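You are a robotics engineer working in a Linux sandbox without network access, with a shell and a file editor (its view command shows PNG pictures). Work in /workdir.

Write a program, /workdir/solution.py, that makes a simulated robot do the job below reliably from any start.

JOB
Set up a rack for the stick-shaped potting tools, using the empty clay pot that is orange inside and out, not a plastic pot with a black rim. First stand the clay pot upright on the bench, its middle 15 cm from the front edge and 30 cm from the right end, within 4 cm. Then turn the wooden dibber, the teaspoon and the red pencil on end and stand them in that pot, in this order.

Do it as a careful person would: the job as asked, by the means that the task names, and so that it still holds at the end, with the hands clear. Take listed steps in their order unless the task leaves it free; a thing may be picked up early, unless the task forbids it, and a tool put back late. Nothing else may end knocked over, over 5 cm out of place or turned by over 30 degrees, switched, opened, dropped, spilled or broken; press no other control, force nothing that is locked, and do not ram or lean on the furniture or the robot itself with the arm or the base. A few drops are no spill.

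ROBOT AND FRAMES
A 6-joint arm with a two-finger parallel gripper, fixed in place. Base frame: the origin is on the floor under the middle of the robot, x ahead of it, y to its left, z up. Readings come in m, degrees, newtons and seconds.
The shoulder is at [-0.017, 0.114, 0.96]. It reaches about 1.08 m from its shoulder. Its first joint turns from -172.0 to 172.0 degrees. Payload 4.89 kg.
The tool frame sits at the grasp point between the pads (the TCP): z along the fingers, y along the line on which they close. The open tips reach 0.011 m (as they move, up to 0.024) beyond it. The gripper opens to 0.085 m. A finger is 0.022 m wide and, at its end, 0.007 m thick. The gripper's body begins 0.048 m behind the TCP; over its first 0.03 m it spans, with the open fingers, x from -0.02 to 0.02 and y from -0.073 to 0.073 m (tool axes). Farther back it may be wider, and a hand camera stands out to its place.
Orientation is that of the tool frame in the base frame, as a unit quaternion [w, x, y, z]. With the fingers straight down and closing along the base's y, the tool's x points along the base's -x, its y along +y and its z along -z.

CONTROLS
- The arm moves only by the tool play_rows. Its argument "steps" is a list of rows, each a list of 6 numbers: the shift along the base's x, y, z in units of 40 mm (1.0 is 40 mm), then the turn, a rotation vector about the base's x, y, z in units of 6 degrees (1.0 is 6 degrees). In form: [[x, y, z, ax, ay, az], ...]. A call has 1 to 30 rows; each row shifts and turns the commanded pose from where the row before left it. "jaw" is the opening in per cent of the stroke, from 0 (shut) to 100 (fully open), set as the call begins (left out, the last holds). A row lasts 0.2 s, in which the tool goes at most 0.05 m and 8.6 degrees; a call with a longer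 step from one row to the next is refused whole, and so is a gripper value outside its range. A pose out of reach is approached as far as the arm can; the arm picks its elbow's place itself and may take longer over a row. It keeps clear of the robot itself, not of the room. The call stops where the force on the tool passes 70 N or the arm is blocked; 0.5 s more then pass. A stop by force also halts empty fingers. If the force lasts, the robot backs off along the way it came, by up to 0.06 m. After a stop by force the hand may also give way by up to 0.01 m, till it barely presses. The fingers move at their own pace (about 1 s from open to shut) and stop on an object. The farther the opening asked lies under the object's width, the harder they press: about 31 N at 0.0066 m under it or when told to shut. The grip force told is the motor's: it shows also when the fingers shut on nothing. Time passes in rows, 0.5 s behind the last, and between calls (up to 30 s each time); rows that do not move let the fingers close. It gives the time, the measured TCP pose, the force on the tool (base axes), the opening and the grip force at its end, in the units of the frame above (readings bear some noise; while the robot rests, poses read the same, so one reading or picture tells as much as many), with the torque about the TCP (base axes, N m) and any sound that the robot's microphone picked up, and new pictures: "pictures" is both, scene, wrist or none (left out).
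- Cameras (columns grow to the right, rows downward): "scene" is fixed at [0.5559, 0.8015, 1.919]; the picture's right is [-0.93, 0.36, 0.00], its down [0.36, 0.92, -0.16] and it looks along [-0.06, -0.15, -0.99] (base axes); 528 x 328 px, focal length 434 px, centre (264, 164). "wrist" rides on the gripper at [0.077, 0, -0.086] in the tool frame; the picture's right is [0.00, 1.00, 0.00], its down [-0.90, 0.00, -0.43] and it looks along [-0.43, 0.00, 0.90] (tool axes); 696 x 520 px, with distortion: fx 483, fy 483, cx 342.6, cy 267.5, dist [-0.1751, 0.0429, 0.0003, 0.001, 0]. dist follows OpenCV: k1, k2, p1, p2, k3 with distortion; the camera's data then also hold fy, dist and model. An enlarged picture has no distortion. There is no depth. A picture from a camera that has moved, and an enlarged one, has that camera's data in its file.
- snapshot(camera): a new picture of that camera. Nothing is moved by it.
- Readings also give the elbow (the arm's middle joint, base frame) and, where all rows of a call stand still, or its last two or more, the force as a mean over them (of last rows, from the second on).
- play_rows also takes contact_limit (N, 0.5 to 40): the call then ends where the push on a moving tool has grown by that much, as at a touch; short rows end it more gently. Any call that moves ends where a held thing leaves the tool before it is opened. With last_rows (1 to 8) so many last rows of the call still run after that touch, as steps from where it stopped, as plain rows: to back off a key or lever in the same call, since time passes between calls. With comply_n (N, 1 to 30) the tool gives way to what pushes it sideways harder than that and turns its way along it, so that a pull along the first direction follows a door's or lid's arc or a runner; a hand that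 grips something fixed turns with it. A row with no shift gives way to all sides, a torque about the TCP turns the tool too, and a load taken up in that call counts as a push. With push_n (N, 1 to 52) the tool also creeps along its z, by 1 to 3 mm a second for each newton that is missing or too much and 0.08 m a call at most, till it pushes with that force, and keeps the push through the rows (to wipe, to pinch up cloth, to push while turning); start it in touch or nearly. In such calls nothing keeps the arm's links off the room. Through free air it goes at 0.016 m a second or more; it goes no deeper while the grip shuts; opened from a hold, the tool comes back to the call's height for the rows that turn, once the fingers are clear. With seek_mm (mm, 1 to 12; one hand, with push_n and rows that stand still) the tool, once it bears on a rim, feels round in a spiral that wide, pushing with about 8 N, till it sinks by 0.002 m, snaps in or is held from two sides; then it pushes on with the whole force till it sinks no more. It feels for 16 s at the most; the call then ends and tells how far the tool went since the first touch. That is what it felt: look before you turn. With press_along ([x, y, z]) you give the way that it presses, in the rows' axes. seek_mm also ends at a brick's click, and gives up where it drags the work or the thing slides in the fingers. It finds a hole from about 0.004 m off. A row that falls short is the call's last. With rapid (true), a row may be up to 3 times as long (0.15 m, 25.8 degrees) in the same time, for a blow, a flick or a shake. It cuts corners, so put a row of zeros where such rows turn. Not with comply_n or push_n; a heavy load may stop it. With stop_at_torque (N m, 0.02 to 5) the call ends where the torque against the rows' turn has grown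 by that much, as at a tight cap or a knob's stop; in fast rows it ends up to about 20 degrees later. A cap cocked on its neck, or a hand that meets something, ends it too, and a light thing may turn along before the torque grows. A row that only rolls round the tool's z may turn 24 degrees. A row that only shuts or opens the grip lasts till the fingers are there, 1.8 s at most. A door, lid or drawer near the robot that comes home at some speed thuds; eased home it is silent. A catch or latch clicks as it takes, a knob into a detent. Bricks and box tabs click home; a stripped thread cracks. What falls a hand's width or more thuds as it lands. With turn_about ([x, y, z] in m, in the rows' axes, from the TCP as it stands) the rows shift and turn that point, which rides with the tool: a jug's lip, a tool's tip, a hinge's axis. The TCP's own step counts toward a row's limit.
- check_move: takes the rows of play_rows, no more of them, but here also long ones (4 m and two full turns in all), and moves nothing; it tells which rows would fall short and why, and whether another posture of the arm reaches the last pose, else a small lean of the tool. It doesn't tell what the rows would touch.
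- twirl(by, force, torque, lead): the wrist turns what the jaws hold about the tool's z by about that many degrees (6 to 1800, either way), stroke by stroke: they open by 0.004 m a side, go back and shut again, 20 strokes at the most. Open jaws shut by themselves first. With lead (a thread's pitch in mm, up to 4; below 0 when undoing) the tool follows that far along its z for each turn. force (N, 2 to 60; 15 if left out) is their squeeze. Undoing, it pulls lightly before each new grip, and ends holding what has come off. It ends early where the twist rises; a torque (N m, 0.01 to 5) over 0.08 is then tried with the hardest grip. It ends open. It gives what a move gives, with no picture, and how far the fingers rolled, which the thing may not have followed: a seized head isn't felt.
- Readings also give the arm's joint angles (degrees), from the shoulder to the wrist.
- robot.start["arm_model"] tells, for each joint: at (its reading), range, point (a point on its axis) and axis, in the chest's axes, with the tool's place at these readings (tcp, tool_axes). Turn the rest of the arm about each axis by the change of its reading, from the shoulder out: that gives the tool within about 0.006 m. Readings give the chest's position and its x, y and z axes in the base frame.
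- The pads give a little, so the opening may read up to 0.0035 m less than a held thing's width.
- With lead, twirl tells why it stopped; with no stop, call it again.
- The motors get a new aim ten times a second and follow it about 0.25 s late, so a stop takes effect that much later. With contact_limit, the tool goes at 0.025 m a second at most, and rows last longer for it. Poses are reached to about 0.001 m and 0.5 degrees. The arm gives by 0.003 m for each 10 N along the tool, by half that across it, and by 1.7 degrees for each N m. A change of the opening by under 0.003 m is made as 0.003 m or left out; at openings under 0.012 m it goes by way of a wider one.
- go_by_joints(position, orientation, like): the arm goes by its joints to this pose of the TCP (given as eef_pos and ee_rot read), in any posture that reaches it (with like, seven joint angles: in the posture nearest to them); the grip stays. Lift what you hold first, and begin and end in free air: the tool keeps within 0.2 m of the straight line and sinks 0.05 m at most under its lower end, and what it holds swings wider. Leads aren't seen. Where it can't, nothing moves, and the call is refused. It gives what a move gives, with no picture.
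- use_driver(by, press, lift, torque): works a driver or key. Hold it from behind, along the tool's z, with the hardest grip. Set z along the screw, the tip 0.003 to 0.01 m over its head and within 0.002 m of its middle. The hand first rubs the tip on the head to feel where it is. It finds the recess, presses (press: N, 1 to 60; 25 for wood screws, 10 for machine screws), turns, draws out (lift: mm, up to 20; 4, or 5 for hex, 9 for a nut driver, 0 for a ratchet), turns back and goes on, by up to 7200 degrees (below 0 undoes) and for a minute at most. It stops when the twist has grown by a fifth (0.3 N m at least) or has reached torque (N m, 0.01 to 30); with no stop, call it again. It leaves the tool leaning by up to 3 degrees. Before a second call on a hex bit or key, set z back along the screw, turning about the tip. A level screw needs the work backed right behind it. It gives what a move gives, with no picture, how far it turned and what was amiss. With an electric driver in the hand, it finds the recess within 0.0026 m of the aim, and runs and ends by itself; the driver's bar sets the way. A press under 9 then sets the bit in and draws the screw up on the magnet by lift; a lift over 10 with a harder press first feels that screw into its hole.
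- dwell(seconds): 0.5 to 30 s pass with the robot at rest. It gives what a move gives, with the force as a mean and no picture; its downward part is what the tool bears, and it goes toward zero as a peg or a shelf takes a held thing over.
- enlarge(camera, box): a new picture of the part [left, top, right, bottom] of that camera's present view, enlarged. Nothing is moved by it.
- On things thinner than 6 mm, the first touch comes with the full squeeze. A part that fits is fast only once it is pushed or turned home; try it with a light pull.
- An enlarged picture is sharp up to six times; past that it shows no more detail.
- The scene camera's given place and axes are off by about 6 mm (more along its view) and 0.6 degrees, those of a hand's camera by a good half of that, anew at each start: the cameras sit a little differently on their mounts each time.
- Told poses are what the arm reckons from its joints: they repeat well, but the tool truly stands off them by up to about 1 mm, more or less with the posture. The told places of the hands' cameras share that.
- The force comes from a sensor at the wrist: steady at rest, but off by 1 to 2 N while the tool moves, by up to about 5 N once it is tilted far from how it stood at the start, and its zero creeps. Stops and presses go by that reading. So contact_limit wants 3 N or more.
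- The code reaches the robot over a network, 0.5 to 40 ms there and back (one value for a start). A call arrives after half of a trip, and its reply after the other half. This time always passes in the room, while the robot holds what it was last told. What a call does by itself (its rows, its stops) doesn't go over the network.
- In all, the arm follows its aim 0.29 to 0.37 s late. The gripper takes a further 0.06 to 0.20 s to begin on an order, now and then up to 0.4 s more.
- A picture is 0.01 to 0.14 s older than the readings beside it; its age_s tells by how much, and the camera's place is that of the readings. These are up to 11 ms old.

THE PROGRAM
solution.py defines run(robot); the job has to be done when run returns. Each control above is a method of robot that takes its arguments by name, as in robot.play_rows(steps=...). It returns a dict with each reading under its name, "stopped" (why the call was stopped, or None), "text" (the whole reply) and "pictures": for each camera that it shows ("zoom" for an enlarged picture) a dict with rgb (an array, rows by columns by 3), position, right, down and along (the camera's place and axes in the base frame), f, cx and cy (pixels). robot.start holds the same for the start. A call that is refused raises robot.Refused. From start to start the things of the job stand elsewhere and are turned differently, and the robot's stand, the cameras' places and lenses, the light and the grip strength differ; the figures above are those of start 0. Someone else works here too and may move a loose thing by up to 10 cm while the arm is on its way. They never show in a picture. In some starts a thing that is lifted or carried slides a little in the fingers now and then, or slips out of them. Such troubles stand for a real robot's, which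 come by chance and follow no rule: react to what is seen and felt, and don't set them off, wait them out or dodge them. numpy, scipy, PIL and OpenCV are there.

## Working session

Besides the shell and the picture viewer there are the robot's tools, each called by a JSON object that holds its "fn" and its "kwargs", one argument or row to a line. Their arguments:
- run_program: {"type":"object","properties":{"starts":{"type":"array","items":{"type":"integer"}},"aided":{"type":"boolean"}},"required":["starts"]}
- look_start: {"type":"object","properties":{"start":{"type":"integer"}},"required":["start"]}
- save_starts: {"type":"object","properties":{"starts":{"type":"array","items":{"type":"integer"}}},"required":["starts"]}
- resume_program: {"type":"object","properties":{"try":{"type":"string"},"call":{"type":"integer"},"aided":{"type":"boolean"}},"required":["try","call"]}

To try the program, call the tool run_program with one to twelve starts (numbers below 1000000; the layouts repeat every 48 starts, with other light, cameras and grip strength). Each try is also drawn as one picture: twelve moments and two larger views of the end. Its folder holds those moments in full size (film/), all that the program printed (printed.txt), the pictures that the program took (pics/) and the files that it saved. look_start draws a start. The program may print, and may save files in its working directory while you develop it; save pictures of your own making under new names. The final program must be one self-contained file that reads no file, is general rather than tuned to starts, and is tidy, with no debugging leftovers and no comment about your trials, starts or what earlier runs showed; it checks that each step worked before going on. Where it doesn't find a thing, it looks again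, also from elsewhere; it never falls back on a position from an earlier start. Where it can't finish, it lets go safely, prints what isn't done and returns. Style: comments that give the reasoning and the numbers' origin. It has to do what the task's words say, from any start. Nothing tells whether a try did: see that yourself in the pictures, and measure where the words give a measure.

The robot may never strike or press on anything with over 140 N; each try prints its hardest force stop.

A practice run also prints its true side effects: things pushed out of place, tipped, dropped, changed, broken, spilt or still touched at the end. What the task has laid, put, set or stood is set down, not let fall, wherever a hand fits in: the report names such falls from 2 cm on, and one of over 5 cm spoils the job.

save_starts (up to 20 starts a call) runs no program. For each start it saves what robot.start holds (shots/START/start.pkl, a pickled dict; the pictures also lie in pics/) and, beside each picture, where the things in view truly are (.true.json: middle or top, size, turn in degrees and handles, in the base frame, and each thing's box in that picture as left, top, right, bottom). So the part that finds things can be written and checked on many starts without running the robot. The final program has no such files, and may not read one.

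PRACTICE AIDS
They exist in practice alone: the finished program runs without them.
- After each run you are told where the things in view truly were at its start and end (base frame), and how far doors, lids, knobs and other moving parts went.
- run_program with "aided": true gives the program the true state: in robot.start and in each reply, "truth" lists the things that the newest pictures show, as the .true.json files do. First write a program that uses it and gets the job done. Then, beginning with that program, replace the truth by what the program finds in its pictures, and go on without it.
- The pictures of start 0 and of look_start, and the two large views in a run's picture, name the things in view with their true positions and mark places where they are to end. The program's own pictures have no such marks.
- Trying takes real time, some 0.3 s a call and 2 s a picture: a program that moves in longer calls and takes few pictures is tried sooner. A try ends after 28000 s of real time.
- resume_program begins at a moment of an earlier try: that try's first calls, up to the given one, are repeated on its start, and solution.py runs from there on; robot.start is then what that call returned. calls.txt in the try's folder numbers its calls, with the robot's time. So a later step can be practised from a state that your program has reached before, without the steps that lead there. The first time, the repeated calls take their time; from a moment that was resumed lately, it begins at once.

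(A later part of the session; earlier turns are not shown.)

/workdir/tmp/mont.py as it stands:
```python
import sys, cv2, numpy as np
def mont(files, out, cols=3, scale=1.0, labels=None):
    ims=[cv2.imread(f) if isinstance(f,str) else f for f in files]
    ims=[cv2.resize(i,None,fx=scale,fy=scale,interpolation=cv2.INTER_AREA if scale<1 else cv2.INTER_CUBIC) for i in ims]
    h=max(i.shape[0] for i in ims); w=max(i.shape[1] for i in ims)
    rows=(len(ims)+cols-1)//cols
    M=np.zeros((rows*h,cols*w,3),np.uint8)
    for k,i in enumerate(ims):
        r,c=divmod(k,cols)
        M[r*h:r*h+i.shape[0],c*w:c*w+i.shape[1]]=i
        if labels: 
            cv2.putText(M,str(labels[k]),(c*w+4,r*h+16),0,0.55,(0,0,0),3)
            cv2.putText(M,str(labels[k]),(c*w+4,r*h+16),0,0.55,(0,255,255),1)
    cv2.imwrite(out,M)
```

View /workdir/tmp/sc0.png

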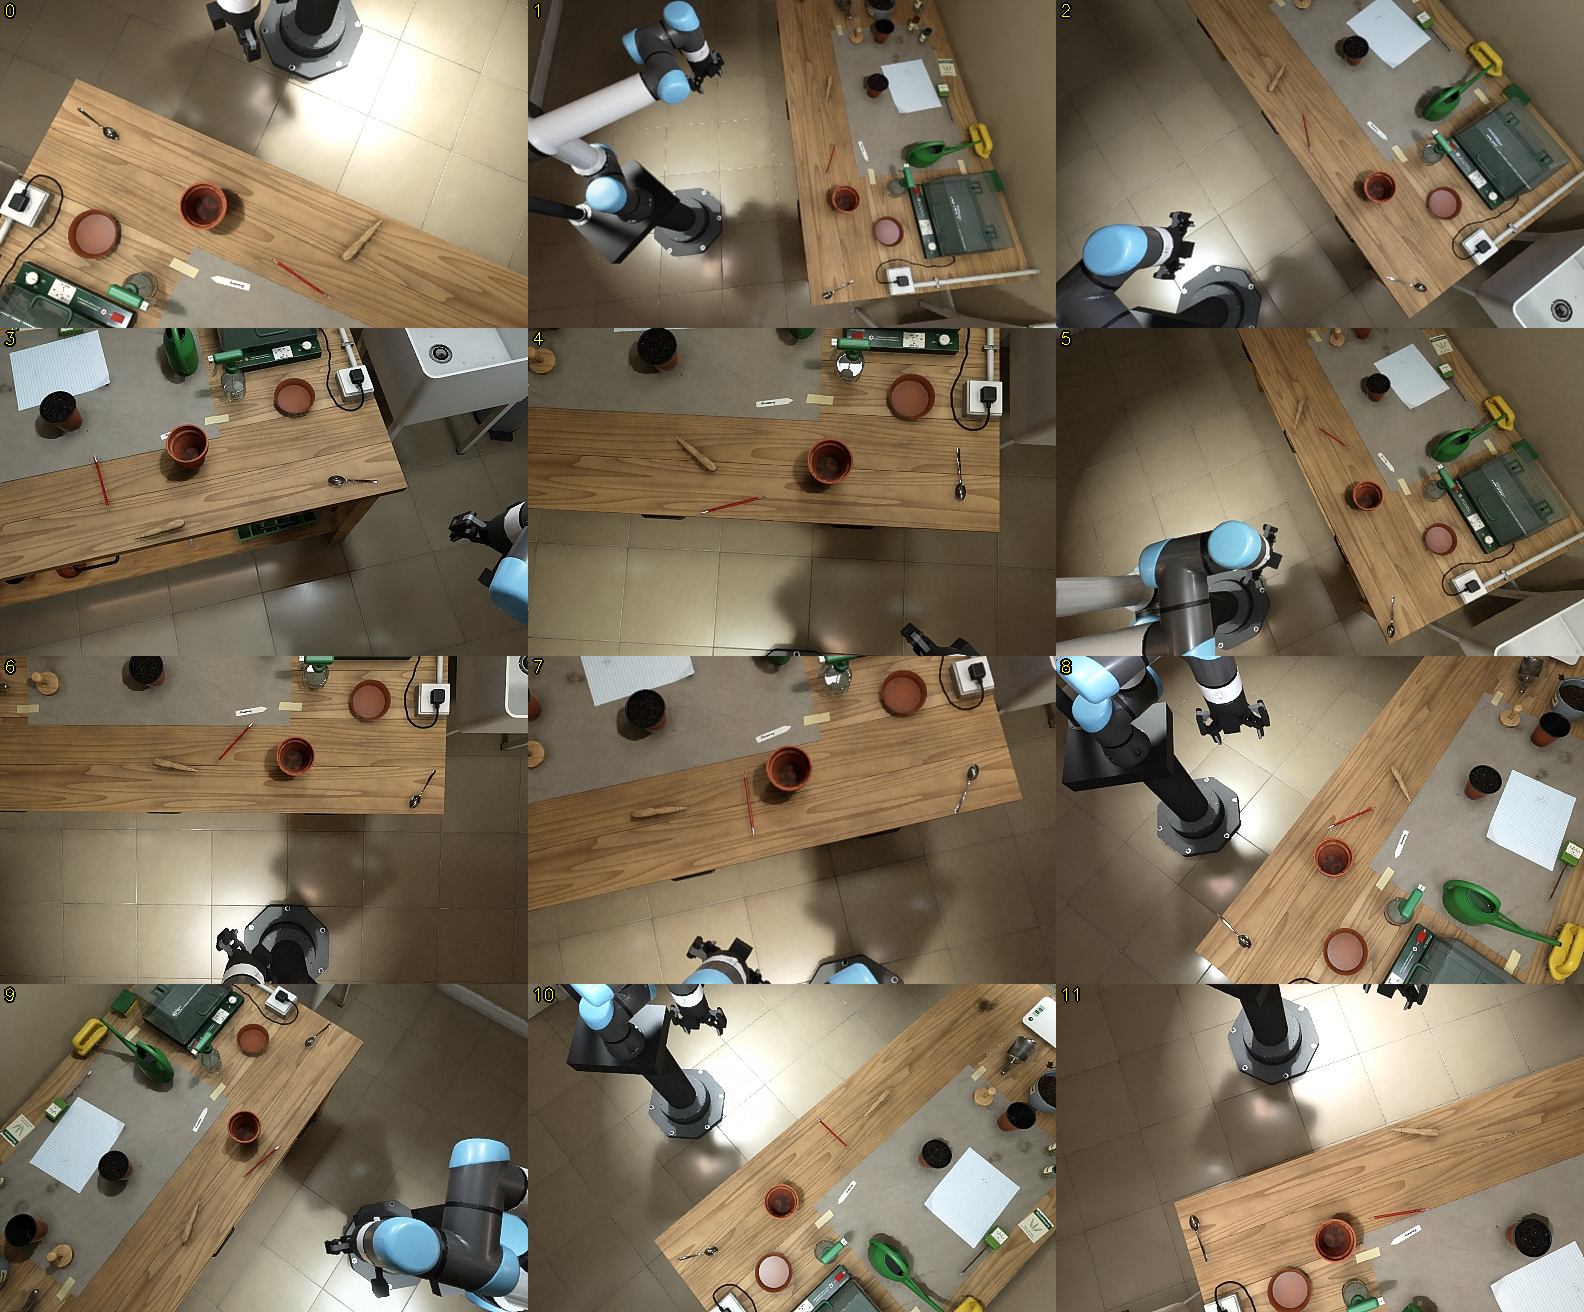

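View /workdir/tmp/sc12.png

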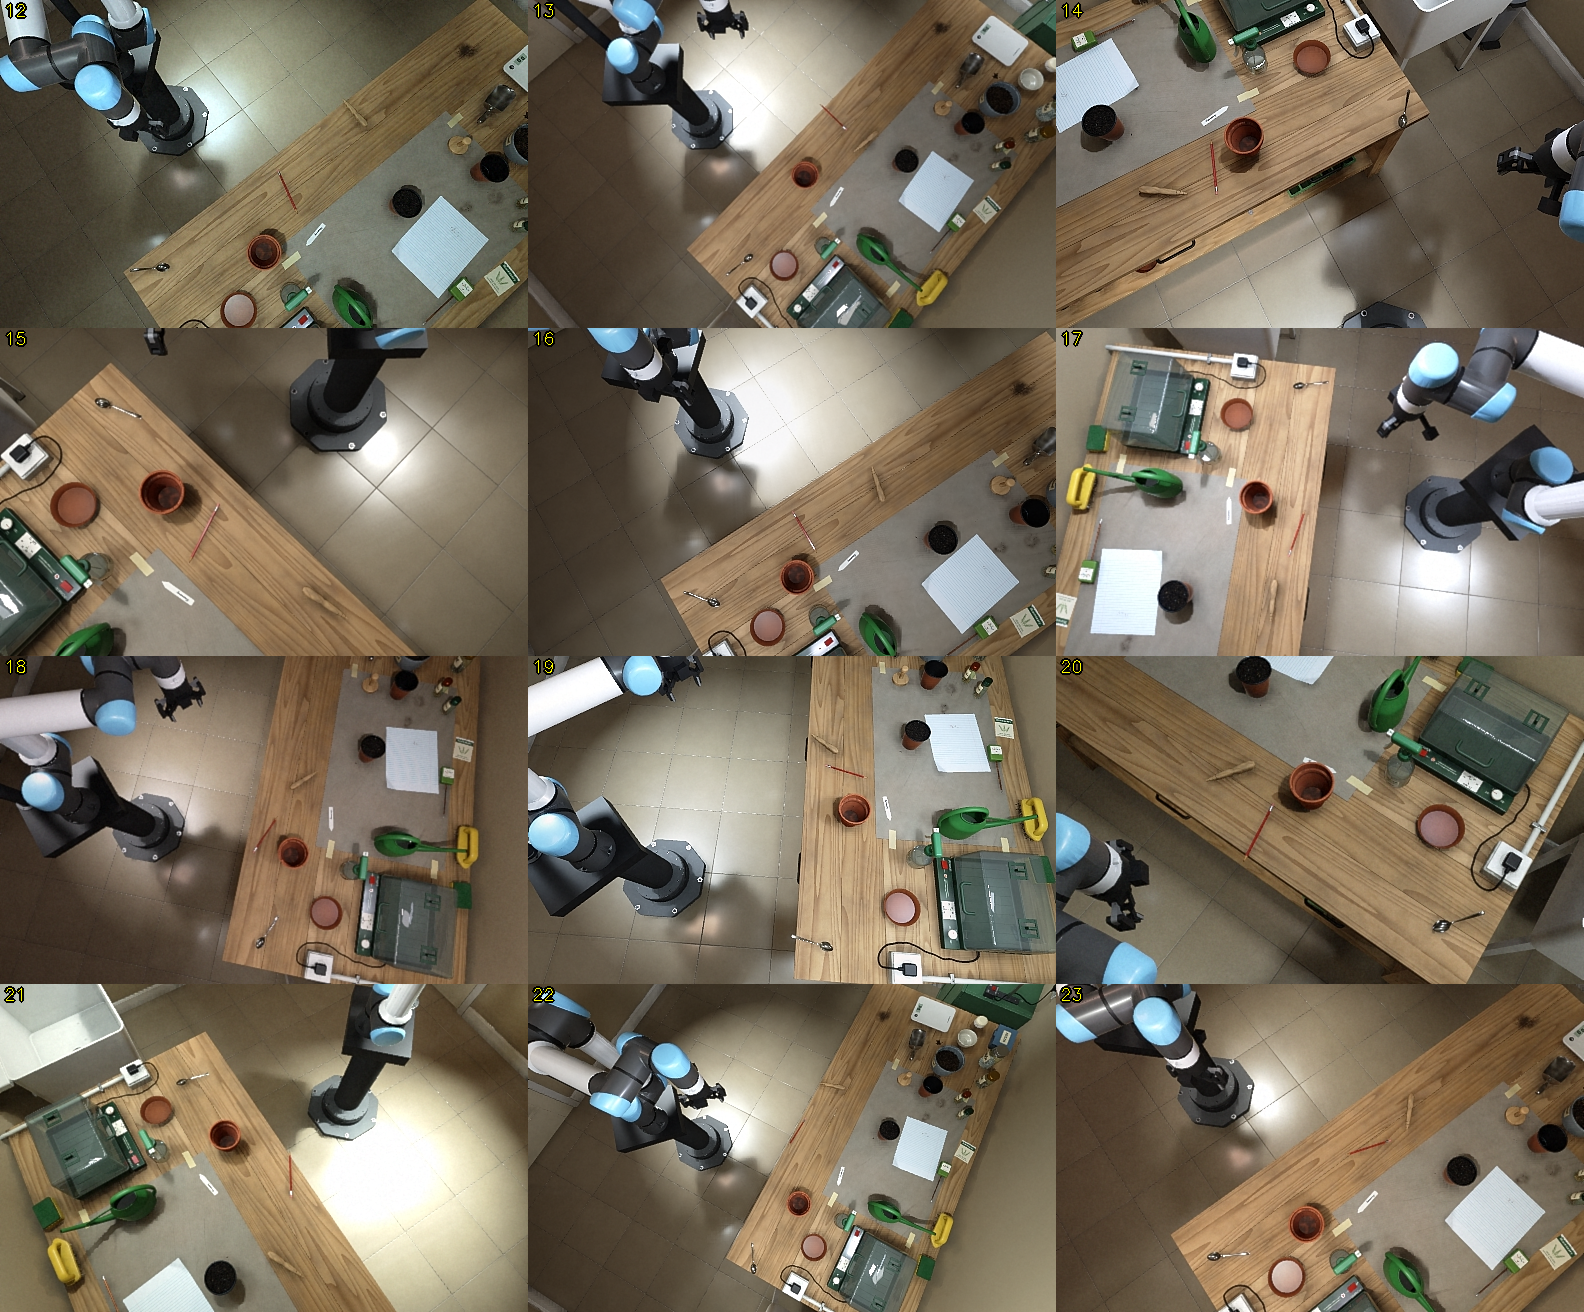

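View /workdir/tmp/sc24.png

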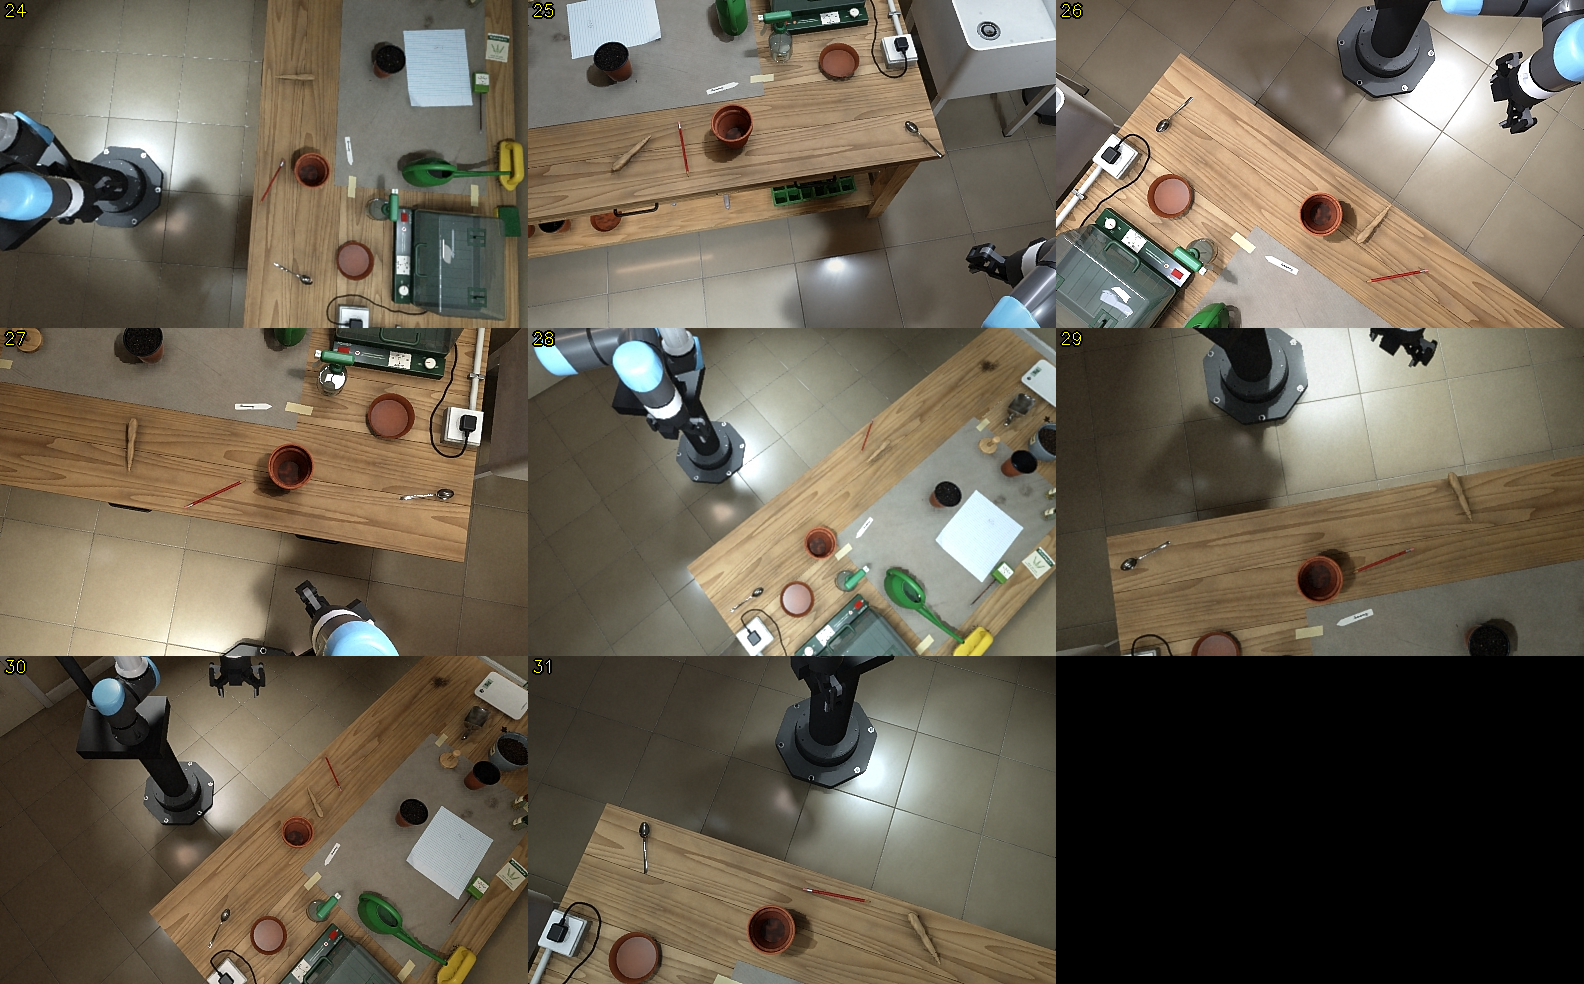

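View /workdir/tmp/wr0.png

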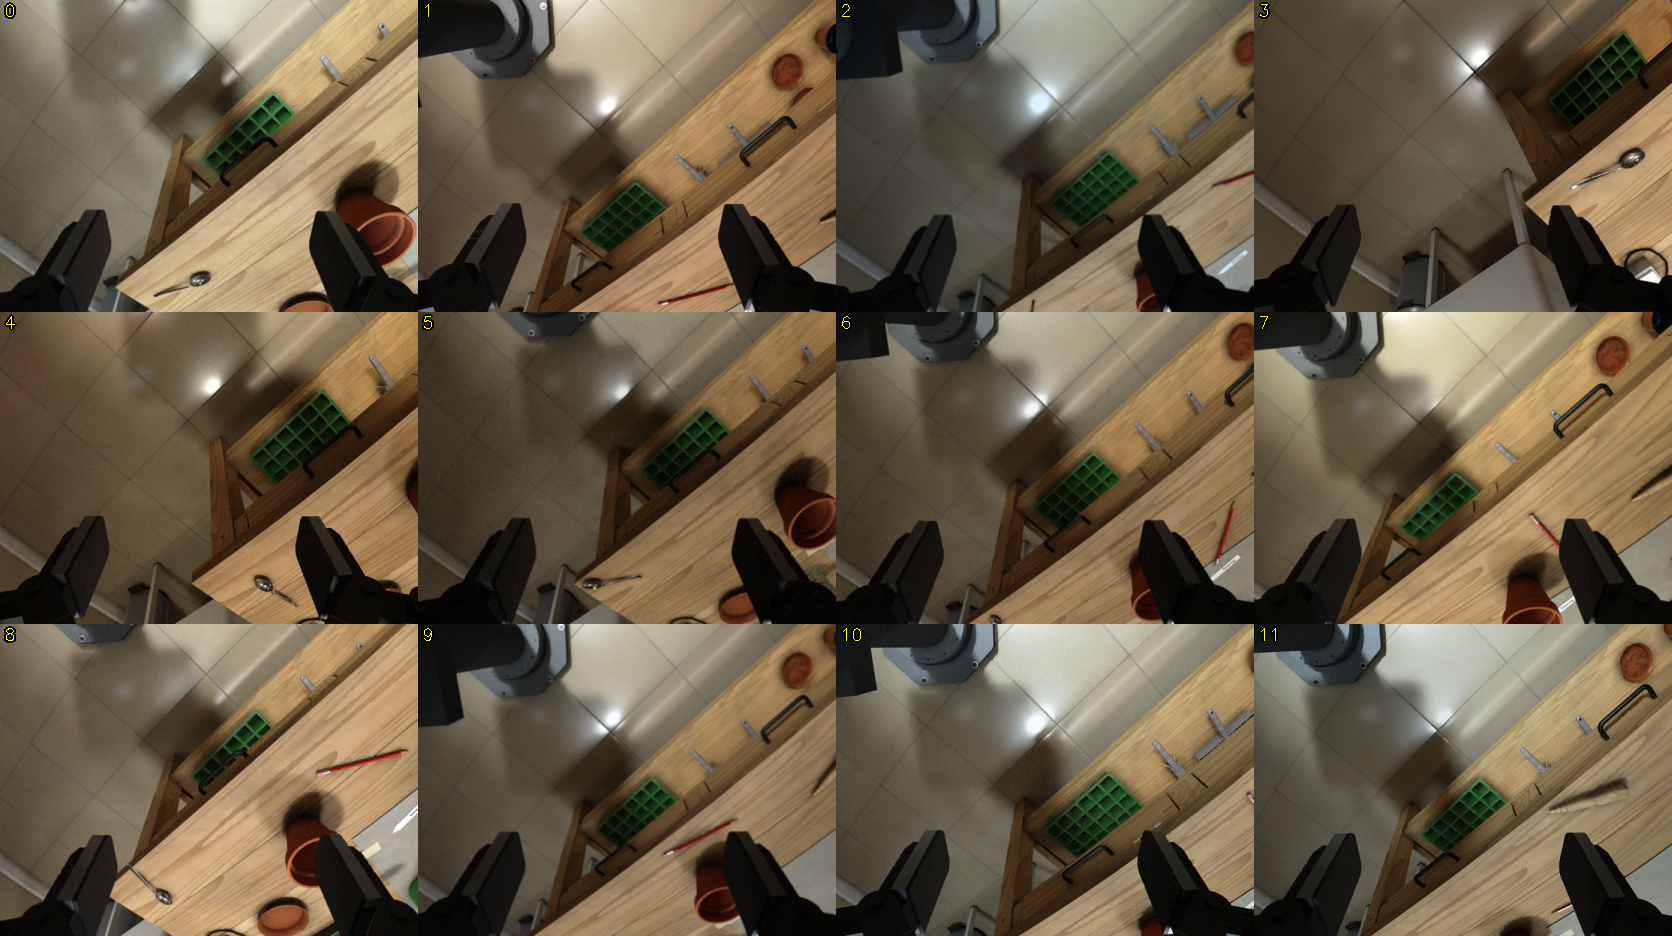

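```bash
cd /workdir; cat > tmp/bench.py <<'E'
import json,pickle,numpy as np
# bench frame: u along the bench to the right (1,-1)/sqrt2, v into the bench (1,1)/sqrt2
U=np.array([1,-1])/2**.5; V=np.array([1,1])/2**.5
for i in range(32):
    d=pickle.load(open(f'shots/{i}/start.pkl','rb'))
    t=json.load(open(f'shots/{i}/pics/000_scene.true.json'))
    T={x['name']:x for x in t['things']}
    b=np.array(T['potting bench']['top'][:2]); 
    s=f"{i:2d} b u{b@U:.3f} v{b@V:.3f} z{T['potting bench']['top'][2]} "
    for n in ['clay pot','wooden dibber','teaspoon','pencil']:
        if n not in T: s+=' -- '; continue
        c=np.array(T[n]['centre'][:2])-b
        s+=f"| {n[:4]} {c@U:.3f} {c@V:6.3f} {(T[n]['yaw']+45+180)%360-180:5.0f} t{T[n]['tilt']} r{np.hypot(*T[n]['centre'][:2]):.2f}"
    print(s, [k for k in T if k not in ['clay pot','wooden dibber','teaspoon','pencil','potting bench']])
    w=d['pictures']['wrist']
    print('       ',w['f'],w['cx'],w['cy'],w['dist'],np.round(w['position']-np.array(d['eef_pos']),4),w['along'],d['ee_rot'])
E
python3 tmp/bench.py
```

```text
 0 b u-0.450 v0.910 z0.8 | clay 0.430  0.041  -163 t0 r0.95| wood 0.040 -0.045  -113 t4 r0.96| teas 0.788 -0.042   167 t0 r0.93| penc 0.141  0.105   -10 t0 r1.06 []
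        483.0 342.6 267.5 [-0.1751  0.0429  0.0003  0.001   0.    ] [-0.0783 -0.0002  0.0866] [ 4.317e-01 -6.000e-04 -9.020e-01] [0.0, 0.0, 1.0, 0.0]
 1 b u-0.400 v0.860 z0.8 | clay 0.525  0.049   162 t0 r0.92| wood -0.045  0.076   -17 t4 r1.04| teas 0.853 -0.022   -71 t0 r0.95| penc 0.328  0.030   155 t0 r0.89 []
        483.0 342.6 267.5 [-0.1751  0.0429  0.0003  0.001   0.    ] [-0.0757 -0.0001  0.0862] [ 0.4318  0.0026 -0.902 ] [0.0, 0.0, 1.0, 0.0]
 2 b u-0.500 v0.910 z0.8 | clay 0.480  0.040    50 t0 r0.95| wood -0.103 -0.007   120 t4 r1.09| teas 0.803 -0.066    39 t0 r0.90| penc 0.148 -0.042   156 t0 r0.94 []
        483.0 342.6 267.5 [-0.1751  0.0429  0.0003  0.001   0.    ] [-0.0746 -0.0009  0.0839] [ 4.295e-01 -5.000e-04 -9.031e-01] [-0.001, 0.0, 1.0, 0.0]
 3 b u-0.500 v0.810 z0.8 | clay 0.330  0.093  -103 t0 r0.92| wood 0.206 -0.098  -175 t4 r0.77| teas 0.753 -0.078   166 t0 r0.77| penc 0.069  0.076   -83 t1 r0.98 []
        483.0 342.6 267.5 [-0.1751  0.0429  0.0003  0.001   0.    ] [-0.0775 -0.0005  0.0862] [ 0.4306  0.0013 -0.9026] [0.0, 0.0, 1.0, 0.0]
 4 b u-0.400 v0.860 z0.8 | clay 0.448  0.016   -32 t0 r0.88| wood 0.101  0.035   143 t4 r0.94| teas 0.793  0.016   -88 t0 r0.96| penc 0.202 -0.095    17 t0 r0.79 []
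        483.0 342.6 267.5 [-0.1751  0.0429  0.0003  0.001   0.    ] [-0.0757  0.0005  0.0866] [ 0.4313  0.     -0.9022] [0.0, 0.0, 1.0, 0.0]
 5 b u-0.500 v0.810 z0.8 | clay 0.409  0.028   -68 t0 r0.84| wood -0.053 -0.053   -38 t4 r0.94| teas 0.823 -0.078   -34 t0 r0.80| penc 0.105  0.035  -152 t0 r0.93 []
        483.0 342.6 267.5 [-0.1751  0.0429  0.0003  0.001   0.    ] [-0.0772 -0.0008  0.0863] [ 4.310e-01  5.000e-04 -9.024e-01] [0.0, 0.0, 1.0, 0.0]
 6 b u-0.450 v0.860 z0.8 | clay 0.431  0.035    34 t0 r0.89| wood 0.065  0.014   -12 t4 r0.95| teas 0.831 -0.052  -123 t0 r0.89| penc 0.249  0.089  -133 t2 r0.97 []
        483.0 342.6 267.5 [-0.1751  0.0429  0.0003  0.001   0.    ] [-0.0772 -0.0009  0.0861] [ 0.4305  0.0018 -0.9026] [0.0, 0.0, 1.0, 0.0]
 7 b u-0.400 v0.810 z0.8 | clay 0.314  0.062   -38 t0 r0.88| wood -0.031  0.044    -5 t4 r0.96| teas 0.759 -0.071    53 t0 r0.82| penc 0.197  0.011    86 t0 r0.85 []
        483.0 342.6 267.5 [-0.1751  0.0429  0.0003  0.001   0.    ] [-0.0768 -0.0015  0.0864] [ 4.306e-01  4.000e-04 -9.026e-01] [0.0, 0.0, 1.0, 0.0]
 8 b u-0.500 v0.810 z0.8 | clay 0.477  0.047    20 t0 r0.86| wood 0.120  0.078    57 t4 r0.97| teas 0.796 -0.075    84 t0 r0.79| penc 0.315  0.009   150 t0 r0.84 []
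        483.0 342.6 267.5 [-0.1751  0.0429  0.0003  0.001   0.    ] [-0.0781  0.0005  0.0864] [ 4.283e-01 -6.000e-04 -9.036e-01] [0.0, 0.0, 1.0, 0.0]
 9 b u-0.450 v0.810 z0.8 | clay 0.346  0.020  -170 t0 r0.84| wood -0.001 -0.010    17 t4 r0.92| teas 0.821  0.028   170 t0 r0.92| penc 0.303 -0.082   166 t0 r0.74 []
        483.0 342.6 267.5 [-0.1751  0.0429  0.0003  0.001   0.    ] [-0.0756  0.0009  0.0864] [ 4.294e-01  1.000e-04 -9.031e-01] [0.0, 0.0, 1.0, 0.0]
10 b u-0.500 v0.861 z0.8 | clay 0.495  0.065   -94 t0 r0.93| wood -0.014  0.018     5 t4 r1.02| teas 0.815  0.006   153 t0 r0.92| penc 0.187 -0.008    93 t0 r0.91 []
        483.0 342.6 267.5 [-0.1751  0.0429  0.0003  0.001   0.    ] [-0.0768 -0.0014  0.0866] [ 4.299e-01  5.000e-04 -9.029e-01] [0.0, 0.0, 1.0, 0.0]
11 b u-0.450 v0.860 z0.8 | clay 0.494  0.120   -49 t0 r0.98| wood 0.163 -0.087   -25 t4 r0.82| teas 0.858 -0.006   -90 t0 r0.95| penc 0.293  0.121   -11 t0 r0.99 []
        483.0 342.6 267.5 [-0.1751  0.0429  0.0003  0.001   0.    ] [-0.0767  0.0007  0.0865] [ 0.4312  0.0014 -0.9022] [0.0, 0.0, 1.0, 0.0]
12 b u-0.450 v0.860 z0.8 | clay 0.476  0.117   -80 t0 r0.98| wood -0.115 -0.072   -93 t4 r0.97| teas 0.820 -0.081   147 t0 r0.86| penc 0.278  0.004    75 t0 r0.88 []
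        483.0 342.6 267.5 [-0.1751  0.0429  0.0003  0.001   0.    ] [-0.0756  0.      0.0866] [ 0.4304 -0.0018 -0.9026] [0.0, 0.002, 1.0, 0.001]
13 b u-0.450 v0.860 z0.8 | clay 0.334  0.024    92 t0 r0.89| wood 0.028  0.115    -6 t4 r1.06| teas 0.788  0.079   171 t0 r1.00| penc 0.038 -0.068   -93 t9 r0.89 []
        483.0 342.6 267.5 [-0.1751  0.0429  0.0003  0.001   0.    ] [-0.0779 -0.0012  0.0866] [ 4.308e-01  5.000e-04 -9.024e-01] [0.0, -0.001, 1.0, 0.0]
14 b u-0.450 v0.860 z0.8 | clay 0.349  0.043     0 t0 r0.91| wood 0.063  0.033   -33 t4 r0.97| teas 0.836 -0.081  -133 t0 r0.87| penc 0.224  0.033    71 t0 r0.92 []
        483.0 342.6 267.5 [-0.1751  0.0429  0.0003  0.001   0.    ] [-0.0754 -0.0005  0.0866] [ 4.311e-01  4.000e-04 -9.023e-01] [0.0, -0.001, 1.0, 0.0]
15 b u-0.450 v0.810 z0.8 | clay 0.494  0.025   137 t0 r0.84| wood 0.003 -0.062  -170 t4 r0.87| teas 0.778 -0.051    24 t0 r0.83| penc 0.359  0.025   108 t0 r0.84 []
        483.0 342.6 267.5 [-0.1751  0.0429  0.0003  0.001   0.    ] [-0.0764  0.0008  0.0865] [ 0.432   0.0012 -0.9018] [0.001, -0.001, 1.0, 0.0]
16 b u-0.450 v0.910 z0.8 | clay 0.481  0.123    52 t0 r1.03| wood 0.049  0.011  -109 t4 r1.00| teas 0.808  0.008   129 t0 r0.99| penc 0.373  0.011    87 t0 r0.92 []
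        483.0 342.6 267.5 [-0.1751  0.0429  0.0003  0.001   0.    ] [-0.0756  0.0006  0.0866] [ 0.4324 -0.0013 -0.9016] [0.001, 0.0, 1.0, 0.0]
17 b u-0.500 v0.861 z0.8 | clay 0.348  0.075   110 t0 r0.95| wood 0.013 -0.019  -179 t4 r0.97| teas 0.818 -0.043   107 t0 r0.88| penc 0.249 -0.068   -12 t0 r0.83 []
        483.0 342.6 267.5 [-0.1751  0.0429  0.0003  0.001   0.    ] [-0.0773 -0.0011  0.0864] [ 4.295e-01 -5.000e-04 -9.031e-01] [0.0, 0.0, 1.0, 0.0]
18 b u-0.400 v0.860 z0.8 | clay 0.473  0.052  -177 t0 r0.91| wood 0.158  0.051   135 t4 r0.94| teas 0.769  0.016   -25 t0 r0.95| penc 0.414 -0.063   157 t0 r0.80 []
        483.0 342.6 267.5 [-0.1751  0.0429  0.0003  0.001   0.    ] [-0.0763  0.0011  0.0867] [ 4.298e-01  4.000e-04 -9.030e-01] [0.0, 0.0, 1.0, 0.0]
19 b u-0.500 v0.910 z0.8 | clay 0.350  0.043    32 t0 r0.96| wood 0.033 -0.064  -128 t4 r0.97| teas 0.788 -0.077    78 t0 r0.88| penc 0.153  0.027    75 t0 r1.00 []
        483.0 342.6 267.5 [-0.1751  0.0429  0.0003  0.001   0.    ] [-0.0772  0.0012  0.0863] [ 4.308e-01  5.000e-04 -9.025e-01] [0.0, 0.0, 1.0, 0.0]
20 b u-0.450 v0.910 z0.8 | clay 0.337  0.095  -174 t0 r1.01| wood 0.114  0.026  -125 t4 r0.99| teas 0.817  0.033  -128 t0 r1.01| penc 0.279 -0.063   -79 t9 r0.86 []
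        483.0 342.6 267.5 [-0.1751  0.0429  0.0003  0.001   0.    ] [-0.0758 -0.0006  0.0864] [ 4.282e-01  5.000e-04 -9.037e-01] [-0.001, 0.0, 1.0, 0.0]
21 b u-0.500 v0.810 z0.8 | clay 0.398  0.046   136 t0 r0.86| wood -0.080  0.097  -155 t4 r1.08| teas 0.717  0.027    82 t0 r0.86| penc 0.170 -0.090   -32 t0 r0.79 []
        483.0 342.6 267.5 [-0.1751  0.0429  0.0003  0.001   0.    ] [-0.0781 -0.0004  0.0864] [ 4.304e-01  9.000e-04 -9.026e-01] [0.0, 0.0, 1.0, 0.0]
22 b u-0.450 v0.860 z0.8 | clay 0.515  0.059    56 t0 r0.92| wood -0.120 -0.066   -78 t4 r0.98| teas 0.837 -0.016    34 t0 r0.93| penc 0.193 -0.114    -4 t0 r0.79 []
        483.0 342.6 267.5 [-0.1751  0.0429  0.0003  0.001   0.    ] [-0.0762  0.0002  0.0862] [ 4.299e-01  2.000e-04 -9.029e-01] [0.0, 0.001, 1.0, 0.001]
23 b u-0.500 v0.910 z0.8 | clay 0.509  0.122   -60 t0 r1.03| wood -0.030  0.021    43 t4 r1.07| teas 0.777  0.045   -32 t0 r0.99| penc 0.172  0.036   -18 t0 r1.00 []
        483.0 342.6 267.5 [-0.1751  0.0429  0.0003  0.001   0.    ] [-0.0774 -0.0005  0.0865] [ 4.294e-01  6.000e-04 -9.031e-01] [0.0, 0.0, 1.0, 0.0]
24 b u-0.450 v0.910 z0.8 | clay 0.387  0.052     1 t0 r0.96| wood 0.053 -0.016   -89 t4 r0.98| teas 0.715  0.019    68 t0 r0.97| penc 0.425 -0.070   -24 t0 r0.84 []
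        483.0 342.6 267.5 [-0.1751  0.0429  0.0003  0.001   0.    ] [-0.0758 -0.0011  0.0864] [ 0.4305  0.0022 -0.9025] [0.0, 0.0, 1.0, 0.001]
25 b u-0.450 v0.860 z0.8 | clay 0.319  0.016   -70 t0 r0.89| wood 0.026  0.013    41 t4 r0.97| teas 0.847 -0.075   123 t0 r0.88| penc 0.168  0.006   -85 t0 r0.91 []
        483.0 342.6 267.5 [-0.1751  0.0429  0.0003  0.001   0.    ] [-0.0765  0.0012  0.0863] [ 4.295e-01  1.000e-04 -9.030e-01] [0.0, 0.0, 1.0, 0.0]
26 b u-0.500 v0.810 z0.8 | clay 0.292  0.011   -39 t0 r0.85| wood 0.157 -0.055   -97 t4 r0.83| teas 0.797  0.025    83 t0 r0.89| penc 0.023  0.023    46 t0 r0.96 []
        483.0 342.6 267.5 [-0.1751  0.0429  0.0003  0.001   0.    ] [-0.0767 -0.0014  0.0864] [ 4.295e-01 -2.000e-04 -9.031e-01] [0.0, 0.0, 1.0, 0.0]
27 b u-0.450 v0.810 z0.8 | clay 0.421  0.025    77 t0 r0.84| wood 0.001  0.027   -85 t4 r0.95| teas 0.781  0.023    15 t0 r0.90| penc 0.240 -0.063    34 t0 r0.78 []
        483.0 342.6 267.5 [-0.1751  0.0429  0.0003  0.001   0.    ] [-0.0765  0.001   0.0866] [ 4.291e-01  4.000e-04 -9.032e-01] [-0.001, 0.001, 1.0, 0.0]
28 b u-0.501 v0.860 z0.8 | clay 0.481  0.123    43 t0 r0.98| wood 0.037 -0.007     4 t4 r0.97| teas 0.799  0.105   174 t0 r1.01| penc 0.019 -0.088    29 t0 r0.91 []
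        483.0 342.6 267.5 [-0.1751  0.0429  0.0003  0.001   0.    ] [-0.0762 -0.0005  0.0865] [ 0.4299 -0.0013 -0.9028] [0.0, 0.0, 1.0, 0.0]
29 b u-0.500 v0.810 z0.8 | clay 0.371  0.066    69 t0 r0.88| wood -0.032 -0.073   104 t4 r0.91| teas 0.803 -0.064    20 t0 r0.80| penc 0.199  0.054    11 t0 r0.92 []
        483.0 342.6 267.5 [-0.1751  0.0429  0.0003  0.001   0.    ] [-0.0765  0.0011  0.0866] [ 4.300e-01 -3.000e-04 -9.029e-01] [0.0, 0.0, 1.0, 0.0]
30 b u-0.450 v0.810 z0.8 | clay 0.352  0.049  -142 t0 r0.86| wood 0.192  0.002  -115 t4 r0.85| teas 0.763  0.081  -162 t0 r0.94| penc 0.042 -0.031  -117 t0 r0.88 []
        483.0 342.6 267.5 [-0.1751  0.0429  0.0003  0.001   0.    ] [-0.0782  0.0004  0.0865] [ 0.4303  0.0017 -0.9028] [0.0, -0.001, 1.0, 0.0]
31 b u-0.450 v0.860 z0.8 | clay 0.359  0.045  -116 t0 r0.91| wood -0.005 -0.056   138 t4 r0.92| teas 0.749 -0.047   -66 t0 r0.87| penc 0.233 -0.088  -172 t0 r0.80 []
        483.0 342.6 267.5 [-0.1751  0.0429  0.0003  0.001   0.    ] [-0.0774 -0.0002  0.0864] [ 0.4299  0.003  -0.9029] [-0.001, 0.002, 1.0, 0.002]
```

```bash
cd /workdir; cat > solution.py <<'E'
import numpy as np, cv2
from scipy.spatial.transform import Rotation as Rot
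def quatR(q): return Rot.from_quat([q[1],q[2],q[3],q[0]]).as_matrix()
def run(robot):
    st=robot.start
    print(st['truth'])
    T={t['name']:t for t in st['truth']} if isinstance(st['truth'],list) else None
    if T is None: T={t['name']:t for t in st['truth']['things']}
    cam=st['pictures']['scene']
    for n in ['clay pot','wooden dibber','teaspoon','pencil']:
        d=np.array(T[n]['centre'])-cam['position']
        u=cam['cx']+cam['f']*d@cam['right']/(d@cam['along']); v=cam['cy']+cam['f']*d@cam['down']/(d@cam['along'])
        r=robot.enlarge(camera='scene',box=[int(u-44),int(v-44),int(u+44),int(v+44)])
        z=r['pictures']['zoom']; print(n,{k:(v if k!='rgb' else v.shape) for k,v in z.items()})
    print(r['text'])
    last=st
    def go(p,R,**kw):
        nonlocal last
        p0=np.array(last['eef_pos']);R0=quatR(last['ee_rot'])
        dp=np.array(p)-p0; w=Rot.from_matrix(R@R0.T).as_rotvec(degrees=True)
        n=int(max(1,np.ceil(np.linalg.norm(dp)/0.04),np.ceil(np.linalg.norm(w)/7)))
        last=robot.play_rows(steps=[list(dp/n/0.04)+list(w/n/6)]*n,**kw)
        print(last['text'], '\n want',p)
    def pose(az,tilt):
        a,t=np.radians([az,tilt]); h=np.array([np.cos(a),np.sin(a),0])
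        z=h*np.sin(t)+np.array([0,0,-np.cos(t)]); y=np.cross([0,0,1],h); return np.c_[np.cross(y,z),y,z]
    def look(c,az,tilt,dist):
        R=pose(az,tilt); al=R@np.array([-0.43,0,0.903]); 
        go(np.array(c)-al*dist-R@np.array([0.077,0,-0.086]),R,pictures='wrist')
    c=T['clay pot']['centre']
    look(c,45,10,0.33)
    look(c,45,35,0.30)
    look(T['teaspoon']['centre'],25,15,0.3)
    look(T['teaspoon']['centre'],25,25,0.22)
    look([0.6,0.6,0.8],45,15,0.45)
    look(T['wooden dibber']['centre'],72,15,0.35)
    look(T['wooden dibber']['centre'],72,25,0.22)
    look(T['pencil']['centre'],65,25,0.25)
    last=robot.play_rows(steps=[[0]*6],jaw=0,pictures='wrist'); print(last['text'])
    last=robot.play_rows(steps=[[0]*6],jaw=35,pictures='wrist'); print(last['text'])
    print(robot.check_move(steps=[[5,5,0,0,0,0]]))
E
```

```text
(no output)
```

{"fn": "run_program", "kwargs": {
  "starts": [0],
  "aided": true
}}

```text
start 0: the program ran to its end; ended at 19 s after 15 calls; force stops 0; side effects: none; picture: runs/004_start0/film.png
truly, at the start (base frame, m): clay pot middle [0.658, 0.687, 0.85], turned 152.0 degrees; potting bench top [0.325, 0.962, 0.8], turned -45.0 degrees; wooden dibber middle [0.321, 0.902, 0.81], turned -158.0 degrees; teaspoon middle [0.853, 0.375, 0.807], turned 122.0 degrees; pencil middle [0.499, 0.937, 0.804], turned -55.0 degrees
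truly, at the end (base frame, m): clay pot middle [0.658, 0.687, 0.85], turned 152.0 degrees; potting bench top [0.325, 0.962, 0.8], turned -45.0 degrees; wooden dibber middle [0.321, 0.902, 0.81], turned -158.0 degrees; teaspoon middle [0.853, 0.375, 0.807], turned 122.0 degrees; pencil middle [0.499, 0.937, 0.804], turned -55.0 degrees; plant label middle [0.668, 0.881, 0.804], turned -35.0 degrees; plant pot middle [0.53, 1.167, 0.846], turned -45.0 degrees; mister nozzle middle [0.832, 0.849, 0.974], turned to 90.0 degrees (shut 0.0, open 90.0); mister trigger middle [0.837, 0.843, 0.933], turned to -0.0 degrees (shut 0.0, open 20.0); spray head middle [0.864, 0.816, 0.896], turned -45.0 degrees; plant mister middle [0.868, 0.812, 0.868], turned -45.0 degrees
truly, parts that move: mister nozzle turns from 0 (shut) to 90 (open) degrees: 90 at the start, 90 to 90 on the way, 90 at the end; mister trigger turns from 0 (shut) to 20 (open) degrees: -0 at the start, -0 to -0 on the way, -0 at the end; cloth drawer slides from 0 (shut) to 300 (open) mm: 0 at the start, 0 to 0 on the way, 0 at the end; label drawer slides from 0 (shut) to 300 (open) mm: 0 at the start, 0 to 0 on the way, 0 at the end
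0.0], [0.0, 0.0, 1.0]]
t: 19.4
eef_pos: [0.4625, 0.8577, 0.9181]
ee_rot: [0.183, -0.523, 0.824, 0.119]
force: [1.0, -1.9, -0.7]
mean force: [0.97, -1.86, -0.69]
torque: [0.27, 0.11, 0.11]
finger_gap: 0.0301
grasp_force: 0.0
joint angles: [55.6, 58.2, 0.0, 44.9, 128.0, 85.8, -8.3]
elbow: [0.2579, 0.302, 1.1841]
joints allow a turn about the tool's z of: [180.0, -160.0]
chest position: [-0.0001, -0.0001, 0.9601]
chest axes: [[1.0, 0.0, 0.0], [0.0, 1.0, 0.0], [0.0, 0.0, 1.0]]
{'stopped': None, 'text': 'would fall short: row 1 (row 1: joint 3 at its end (1 is at the shoulder); short by 0.217 m and 0.0 degrees; no clear posture reaches the last pose from here)', 'would fall short': 'row 1 (row 1: joint 3 at its end (1 is at the shoulder); short by 0.217 m and 0.0 degrees; no clear posture reaches the last pose from here)', 'truth': [{'name': 'clay pot', 'centre': [0.658, 0.687, 0.85], 'size': [0.112, 0.109, 0.1], 'yaw': 152.0, 'tilt': 0, 'foot_top_z': [0.8, 0.9]}, {'name': 'potting bench', 'top': [0.325, 0.962, 0.8], 'size': [1.72, 0.24], 'yaw': -45.0}, {'name': 'wooden dibber', 'centre': [0.321, 0.902, 0.81], 'size': [0.14, 0.023, 0.023], 'yaw': -158.0, 'tilt': 4, 'foot_top_z': [0.794, 0.826]}, {'name': 'teaspoon', 'centre': [0.853, 0.375, 0.807], 'size': [0.14, 0.029, 0.014], 'yaw': 122.0, 'tilt': 0, 'foot_top_z': [0.8, 0.814], 'handles': [[0.863, 0.358, 0.807]]}, {'name': 'pencil', 'centre': [0.499, 0.937, 0.804], 'size': [0.172, 0.008, 0.008], 'yaw': -55.0, 'tilt': 0, 'foot_top_z': [0.8, 0.808]}, {'name': 'plant label', 'centre': [0.668, 0.881, 0.804], 'size': [0.099, 0.016, 0.001], 'yaw': -35.0, 'tilt': 0, 'foot_top_z': [0.803, 0.804]}, {'name': 'plant pot', 'centre': [0.53, 1.167, 0.846], 'size': [0.101, 0.101, 0.085], 'yaw': -45.0, 'tilt': 0, 'foot_top_z': [0.803, 0.888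]}, {'name': 'mister nozzle', 'centre': [0.832, 0.849, 0.974], 'moves': 'turns', 'axis': [0.71, -0.71, 0.0], 'pivot': [0.832, 0.849, 0.974], 'now': 90.0, 'shut_open': [0.0, 90.0]}, {'name': 'mister trigger', 'centre': [0.837, 0.843, 0.933], 'handles': [[0.834, 0.846, 0.925]], 'moves': 'turns', 'axis': [-0.71, -0.71, 0.0], 'pivot': [0.843, 0.837, 0.965], 'now': -0.0, 'shut_open': [0.0, 20.0]}, {'name': 'spray head', 'centre': [0.864, 0.816, 0.896], 'size': [0.078, 0.037, 0.178], 'yaw': -45.0, 'tilt': 0, 'foot_top_z': [0.807, 0.985]}, {'name': 'plant mister', 'centre': [0.868, 0.812, 0.868], 'size': [0.072, 0.07, 0.136], 'yaw': -45.0, 'tilt': 0, 'foot_top_z': [0.8, 0.936]}], 'pictures': {}}
```

```bash
cd /workdir; ls runs/004_start0 runs/004_start0/*/; cat runs/004_start0/calls.txt; head -c 3500 runs/004_start0/printed.txt | tail -c 2700; grep -A1 -E "eef_pos|want" runs/004_start0/printed.txt | grep -E "eef_pos|want"
```

```text
runs/004_start0:
calls.txt
film
film.png
pics
printed.txt
solution.py

runs/004_start0/film/:
00_0s.png
01_0s.png
02_6s.png
03_6s.png
04_6s.png
05_13s.png
06_13s.png
07_18s.png
08_18s.png
09_18s.png
10_19s.png
11_19s.png

runs/004_start0/pics/:
000_scene.json
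000_scene.png
000_wrist.json
000_wrist.png
001_zoom.json
001_zoom.png
002_zoom.json
002_zoom.png
003_zoom.json
003_zoom.png
004_zoom.json
004_zoom.png
005_wrist.json
005_wrist.png
006_wrist.json
006_wrist.png
007_wrist.json
007_wrist.png
009_wrist.json
009_wrist.png
010_wrist.json
010_wrist.png
011_wrist.json
011_wrist.png
013_wrist.json
013_wrist.png
014_wrist.json
014_wrist.png
015_wrist.json
015_wrist.png
017_wrist.json
017_wrist.png
1 0.0 s enlarge
2 0.0 s enlarge
3 0.1 s enlarge
4 0.1 s enlarge
5 2.2 s play_rows
6 3.7 s play_rows
7 6.2 s play_rows
8 7.3 s play_rows
9 10.0 s play_rows
10 12.8 s play_rows
11 14.3 s play_rows
12 16.0 s play_rows
13 17.9 s play_rows
14 19.4 s play_rows
15 19.4 s check_move
3573,  0.9196, -0.1633]), 'along': array([-0.0591, -0.1522, -0.9866]), 'f': 1617.8, 'cx': 472.7, 'cy': 3.7, 'age_s': 0.036, 'rgb': (328, 528, 3)}
wooden dibber {'position': array([0.5559, 0.8015, 1.919 ]), 'right': array([-0.9321,  0.3621,  0.    ]), 'down': array([ 0.3573,  0.9196, -0.1633]), 'along': array([-0.0591, -0.1522, -0.9866]), 'f': 1617.8, 'cx': -112.5, 'cy': -115.5, 'age_s': 0.046, 'rgb': (328, 528, 3)}
teaspoon {'position': array([0.5559, 0.8015, 1.919 ]), 'right': array([-0.9321,  0.3621,  0.    ]), 'down': array([ 0.3573,  0.9196, -0.1633]), 'along': array([-0.0591, -0.1522, -0.9866]), 'f': 1617.8, 'cx': 875.3, 'cy': 313.1, 'age_s': 0.033, 'rgb': (328, 528, 3)}
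pencil {'position': array([0.5559, 0.8015, 1.919 ]), 'right': array([-0.9321,  0.3621,  0.    ]), 'down': array([ 0.3573,  0.9196, -0.1633]), 'along': array([-0.0591, -0.1522, -0.9866]), 'f': 1617.8, 'cx': 114.9, 'cy': -260.9, 'age_s': 0.053, 'rgb': (328, 528, 3)}
3.73 times; it has an f, cx and cy of its own
t: 2.2
eef_pos: [0.5865, 0.6158, 1.0467]
ee_rot: [0.077, -0.38, 0.921, 0.032]
force: [0.5, -0.4, -0.6]
torque: [0.07, 0.05, 0.02]
finger_gap: 0.0851
grasp_force: 0.0
joint angles: [39.7, 39.1, 0.0, 53.9, 102.6, 89.2, -5.2]
elbow: [0.262, 0.1769, 1.2898]
joints allow a turn about the tool's z of: [180.0, -170.0]
chest position: [-0.0, 0.0, 0.9601]
chest axes: [[1.0, 0.0, -0.0001], [0.0, 1.0, -0.0001], [0.0001, 0.0001, 1.0]] 
 want [0.58677617 0.61577617 1.04749963]
t: 3.7
eef_pos: [0.5531, 0.5821, 0.9721]
ee_rot: [0.282, -0.364, 0.88, 0.116]
force: [1.6, -2.5, 0.1]
torque: [0.28, 0.21, 0.24]
finger_gap: 0.0851
grasp_force: 0.1
joint angles: [38.4, 28.6, 0.0, 95.9, 159.9, 86.3, -5.4]
elbow: [0.215, 0.1319, 1.3332]
joints allow a turn about the tool's z of: [180.0, -170.0]
chest position: [-0.0001, -0.0001, 0.9601]
chest axes: [[1.0, 0.0, 0.0], [0.0, 1.0, 0.0], [0.0, 0.0, 1.0]] 
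 want [0.55288844 0.58188844 0.97163524]
t: 6.2
eef_pos: [0.7628, 0.3331, 0.9717]
ee_rot: [0.127, -0.216, 0.968, 0.029]
force: [0.5, 0.2, -0.2]
torque: [-0.06, 0.08, 0.02]
finger_gap: 0.0851
grasp_force: 0.0
joint angles: [14.6, 33.9, 0.0, 75.9, 124.5, 87.2, -10.3]
elbow: [0.288, 0.0659, 1.3129]
joints allow a turn about the tool's z of: [180.0, -160.0]
chest position: [-0.0001, -0.0001, 0.9601]
chest axes: [[1.0, -0.0001, 0.0], [0.0001, 1.0, 0.0], [0.0, 0.0, 1.0]] 
 want [0.7641059  0.333548   0.97214109]
t: 7.3
eef_pos: [0.796, 0.3482, 0.9027]
ee_rot: [0.21, -0.213, 0.953, 0.045]
force: [0.4, 0.0, -0.4]
torque: [0.01, 0.05, 0.04]
finger_gap: 0.0851
grasp_force: 0.0
joint angles: [14.6, 40.2, 0.0, 81.2, 145.8, 85.7, -9.8]
elbow: [0.3241, 0.0758, 1.2852]
joints allow a turn about the tool's z of: [180.0,eef_pos: [0.5865, 0.6158, 1.0467]
 want [0.58677617 0.61577617 1.04749963]
eef_pos: [0.5531, 0.5821, 0.9721]
 want [0.55288844 0.58188844 0.97163524]
eef_pos: [0.7628, 0.3331, 0.9717]
 want [0.7641059  0.333548   0.97214109]
eef_pos: [0.796, 0.3482, 0.9027]
 want [0.79539219 0.34813703 0.90166655]
eef_pos: [0.4617, 0.4619, 1.0784]
 want [0.4618009  0.4618009  1.07928192]
eef_pos: [0.2813, 0.7787, 1.0136]
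 want [0.28066189 0.77785206 1.01318804]
eef_pos: [0.3013, 0.8415, 0.9052]
 want [0.30135789 0.84154781 0.90466655]
eef_pos: [0.4624, 0.8577, 0.9177]
 want [0.46235761 0.85842013 0.91776666]
eef_pos: [0.4625, 0.8577, 0.9181]
eef_pos: [0.4625, 0.8577, 0.9181]
```

```bash
cd /workdir; python3 -c "
import sys; sys.path.insert(0,'tmp')
from mont import mont
P='runs/004_start0/pics/'
mont([P+f'00{i}_zoom.png' for i in (1,2,3,4)],'tmp/a.png',2)
mont([P+f'{i:03d}_wrist.png' for i in (5,6,7,9)],'tmp/b.png',2)
mont([P+f'{i:03d}_wrist.png' for i in (10,11,13,14,15,17)],'tmp/c.png',3,0.85)
"
```

```text
(no output)
```

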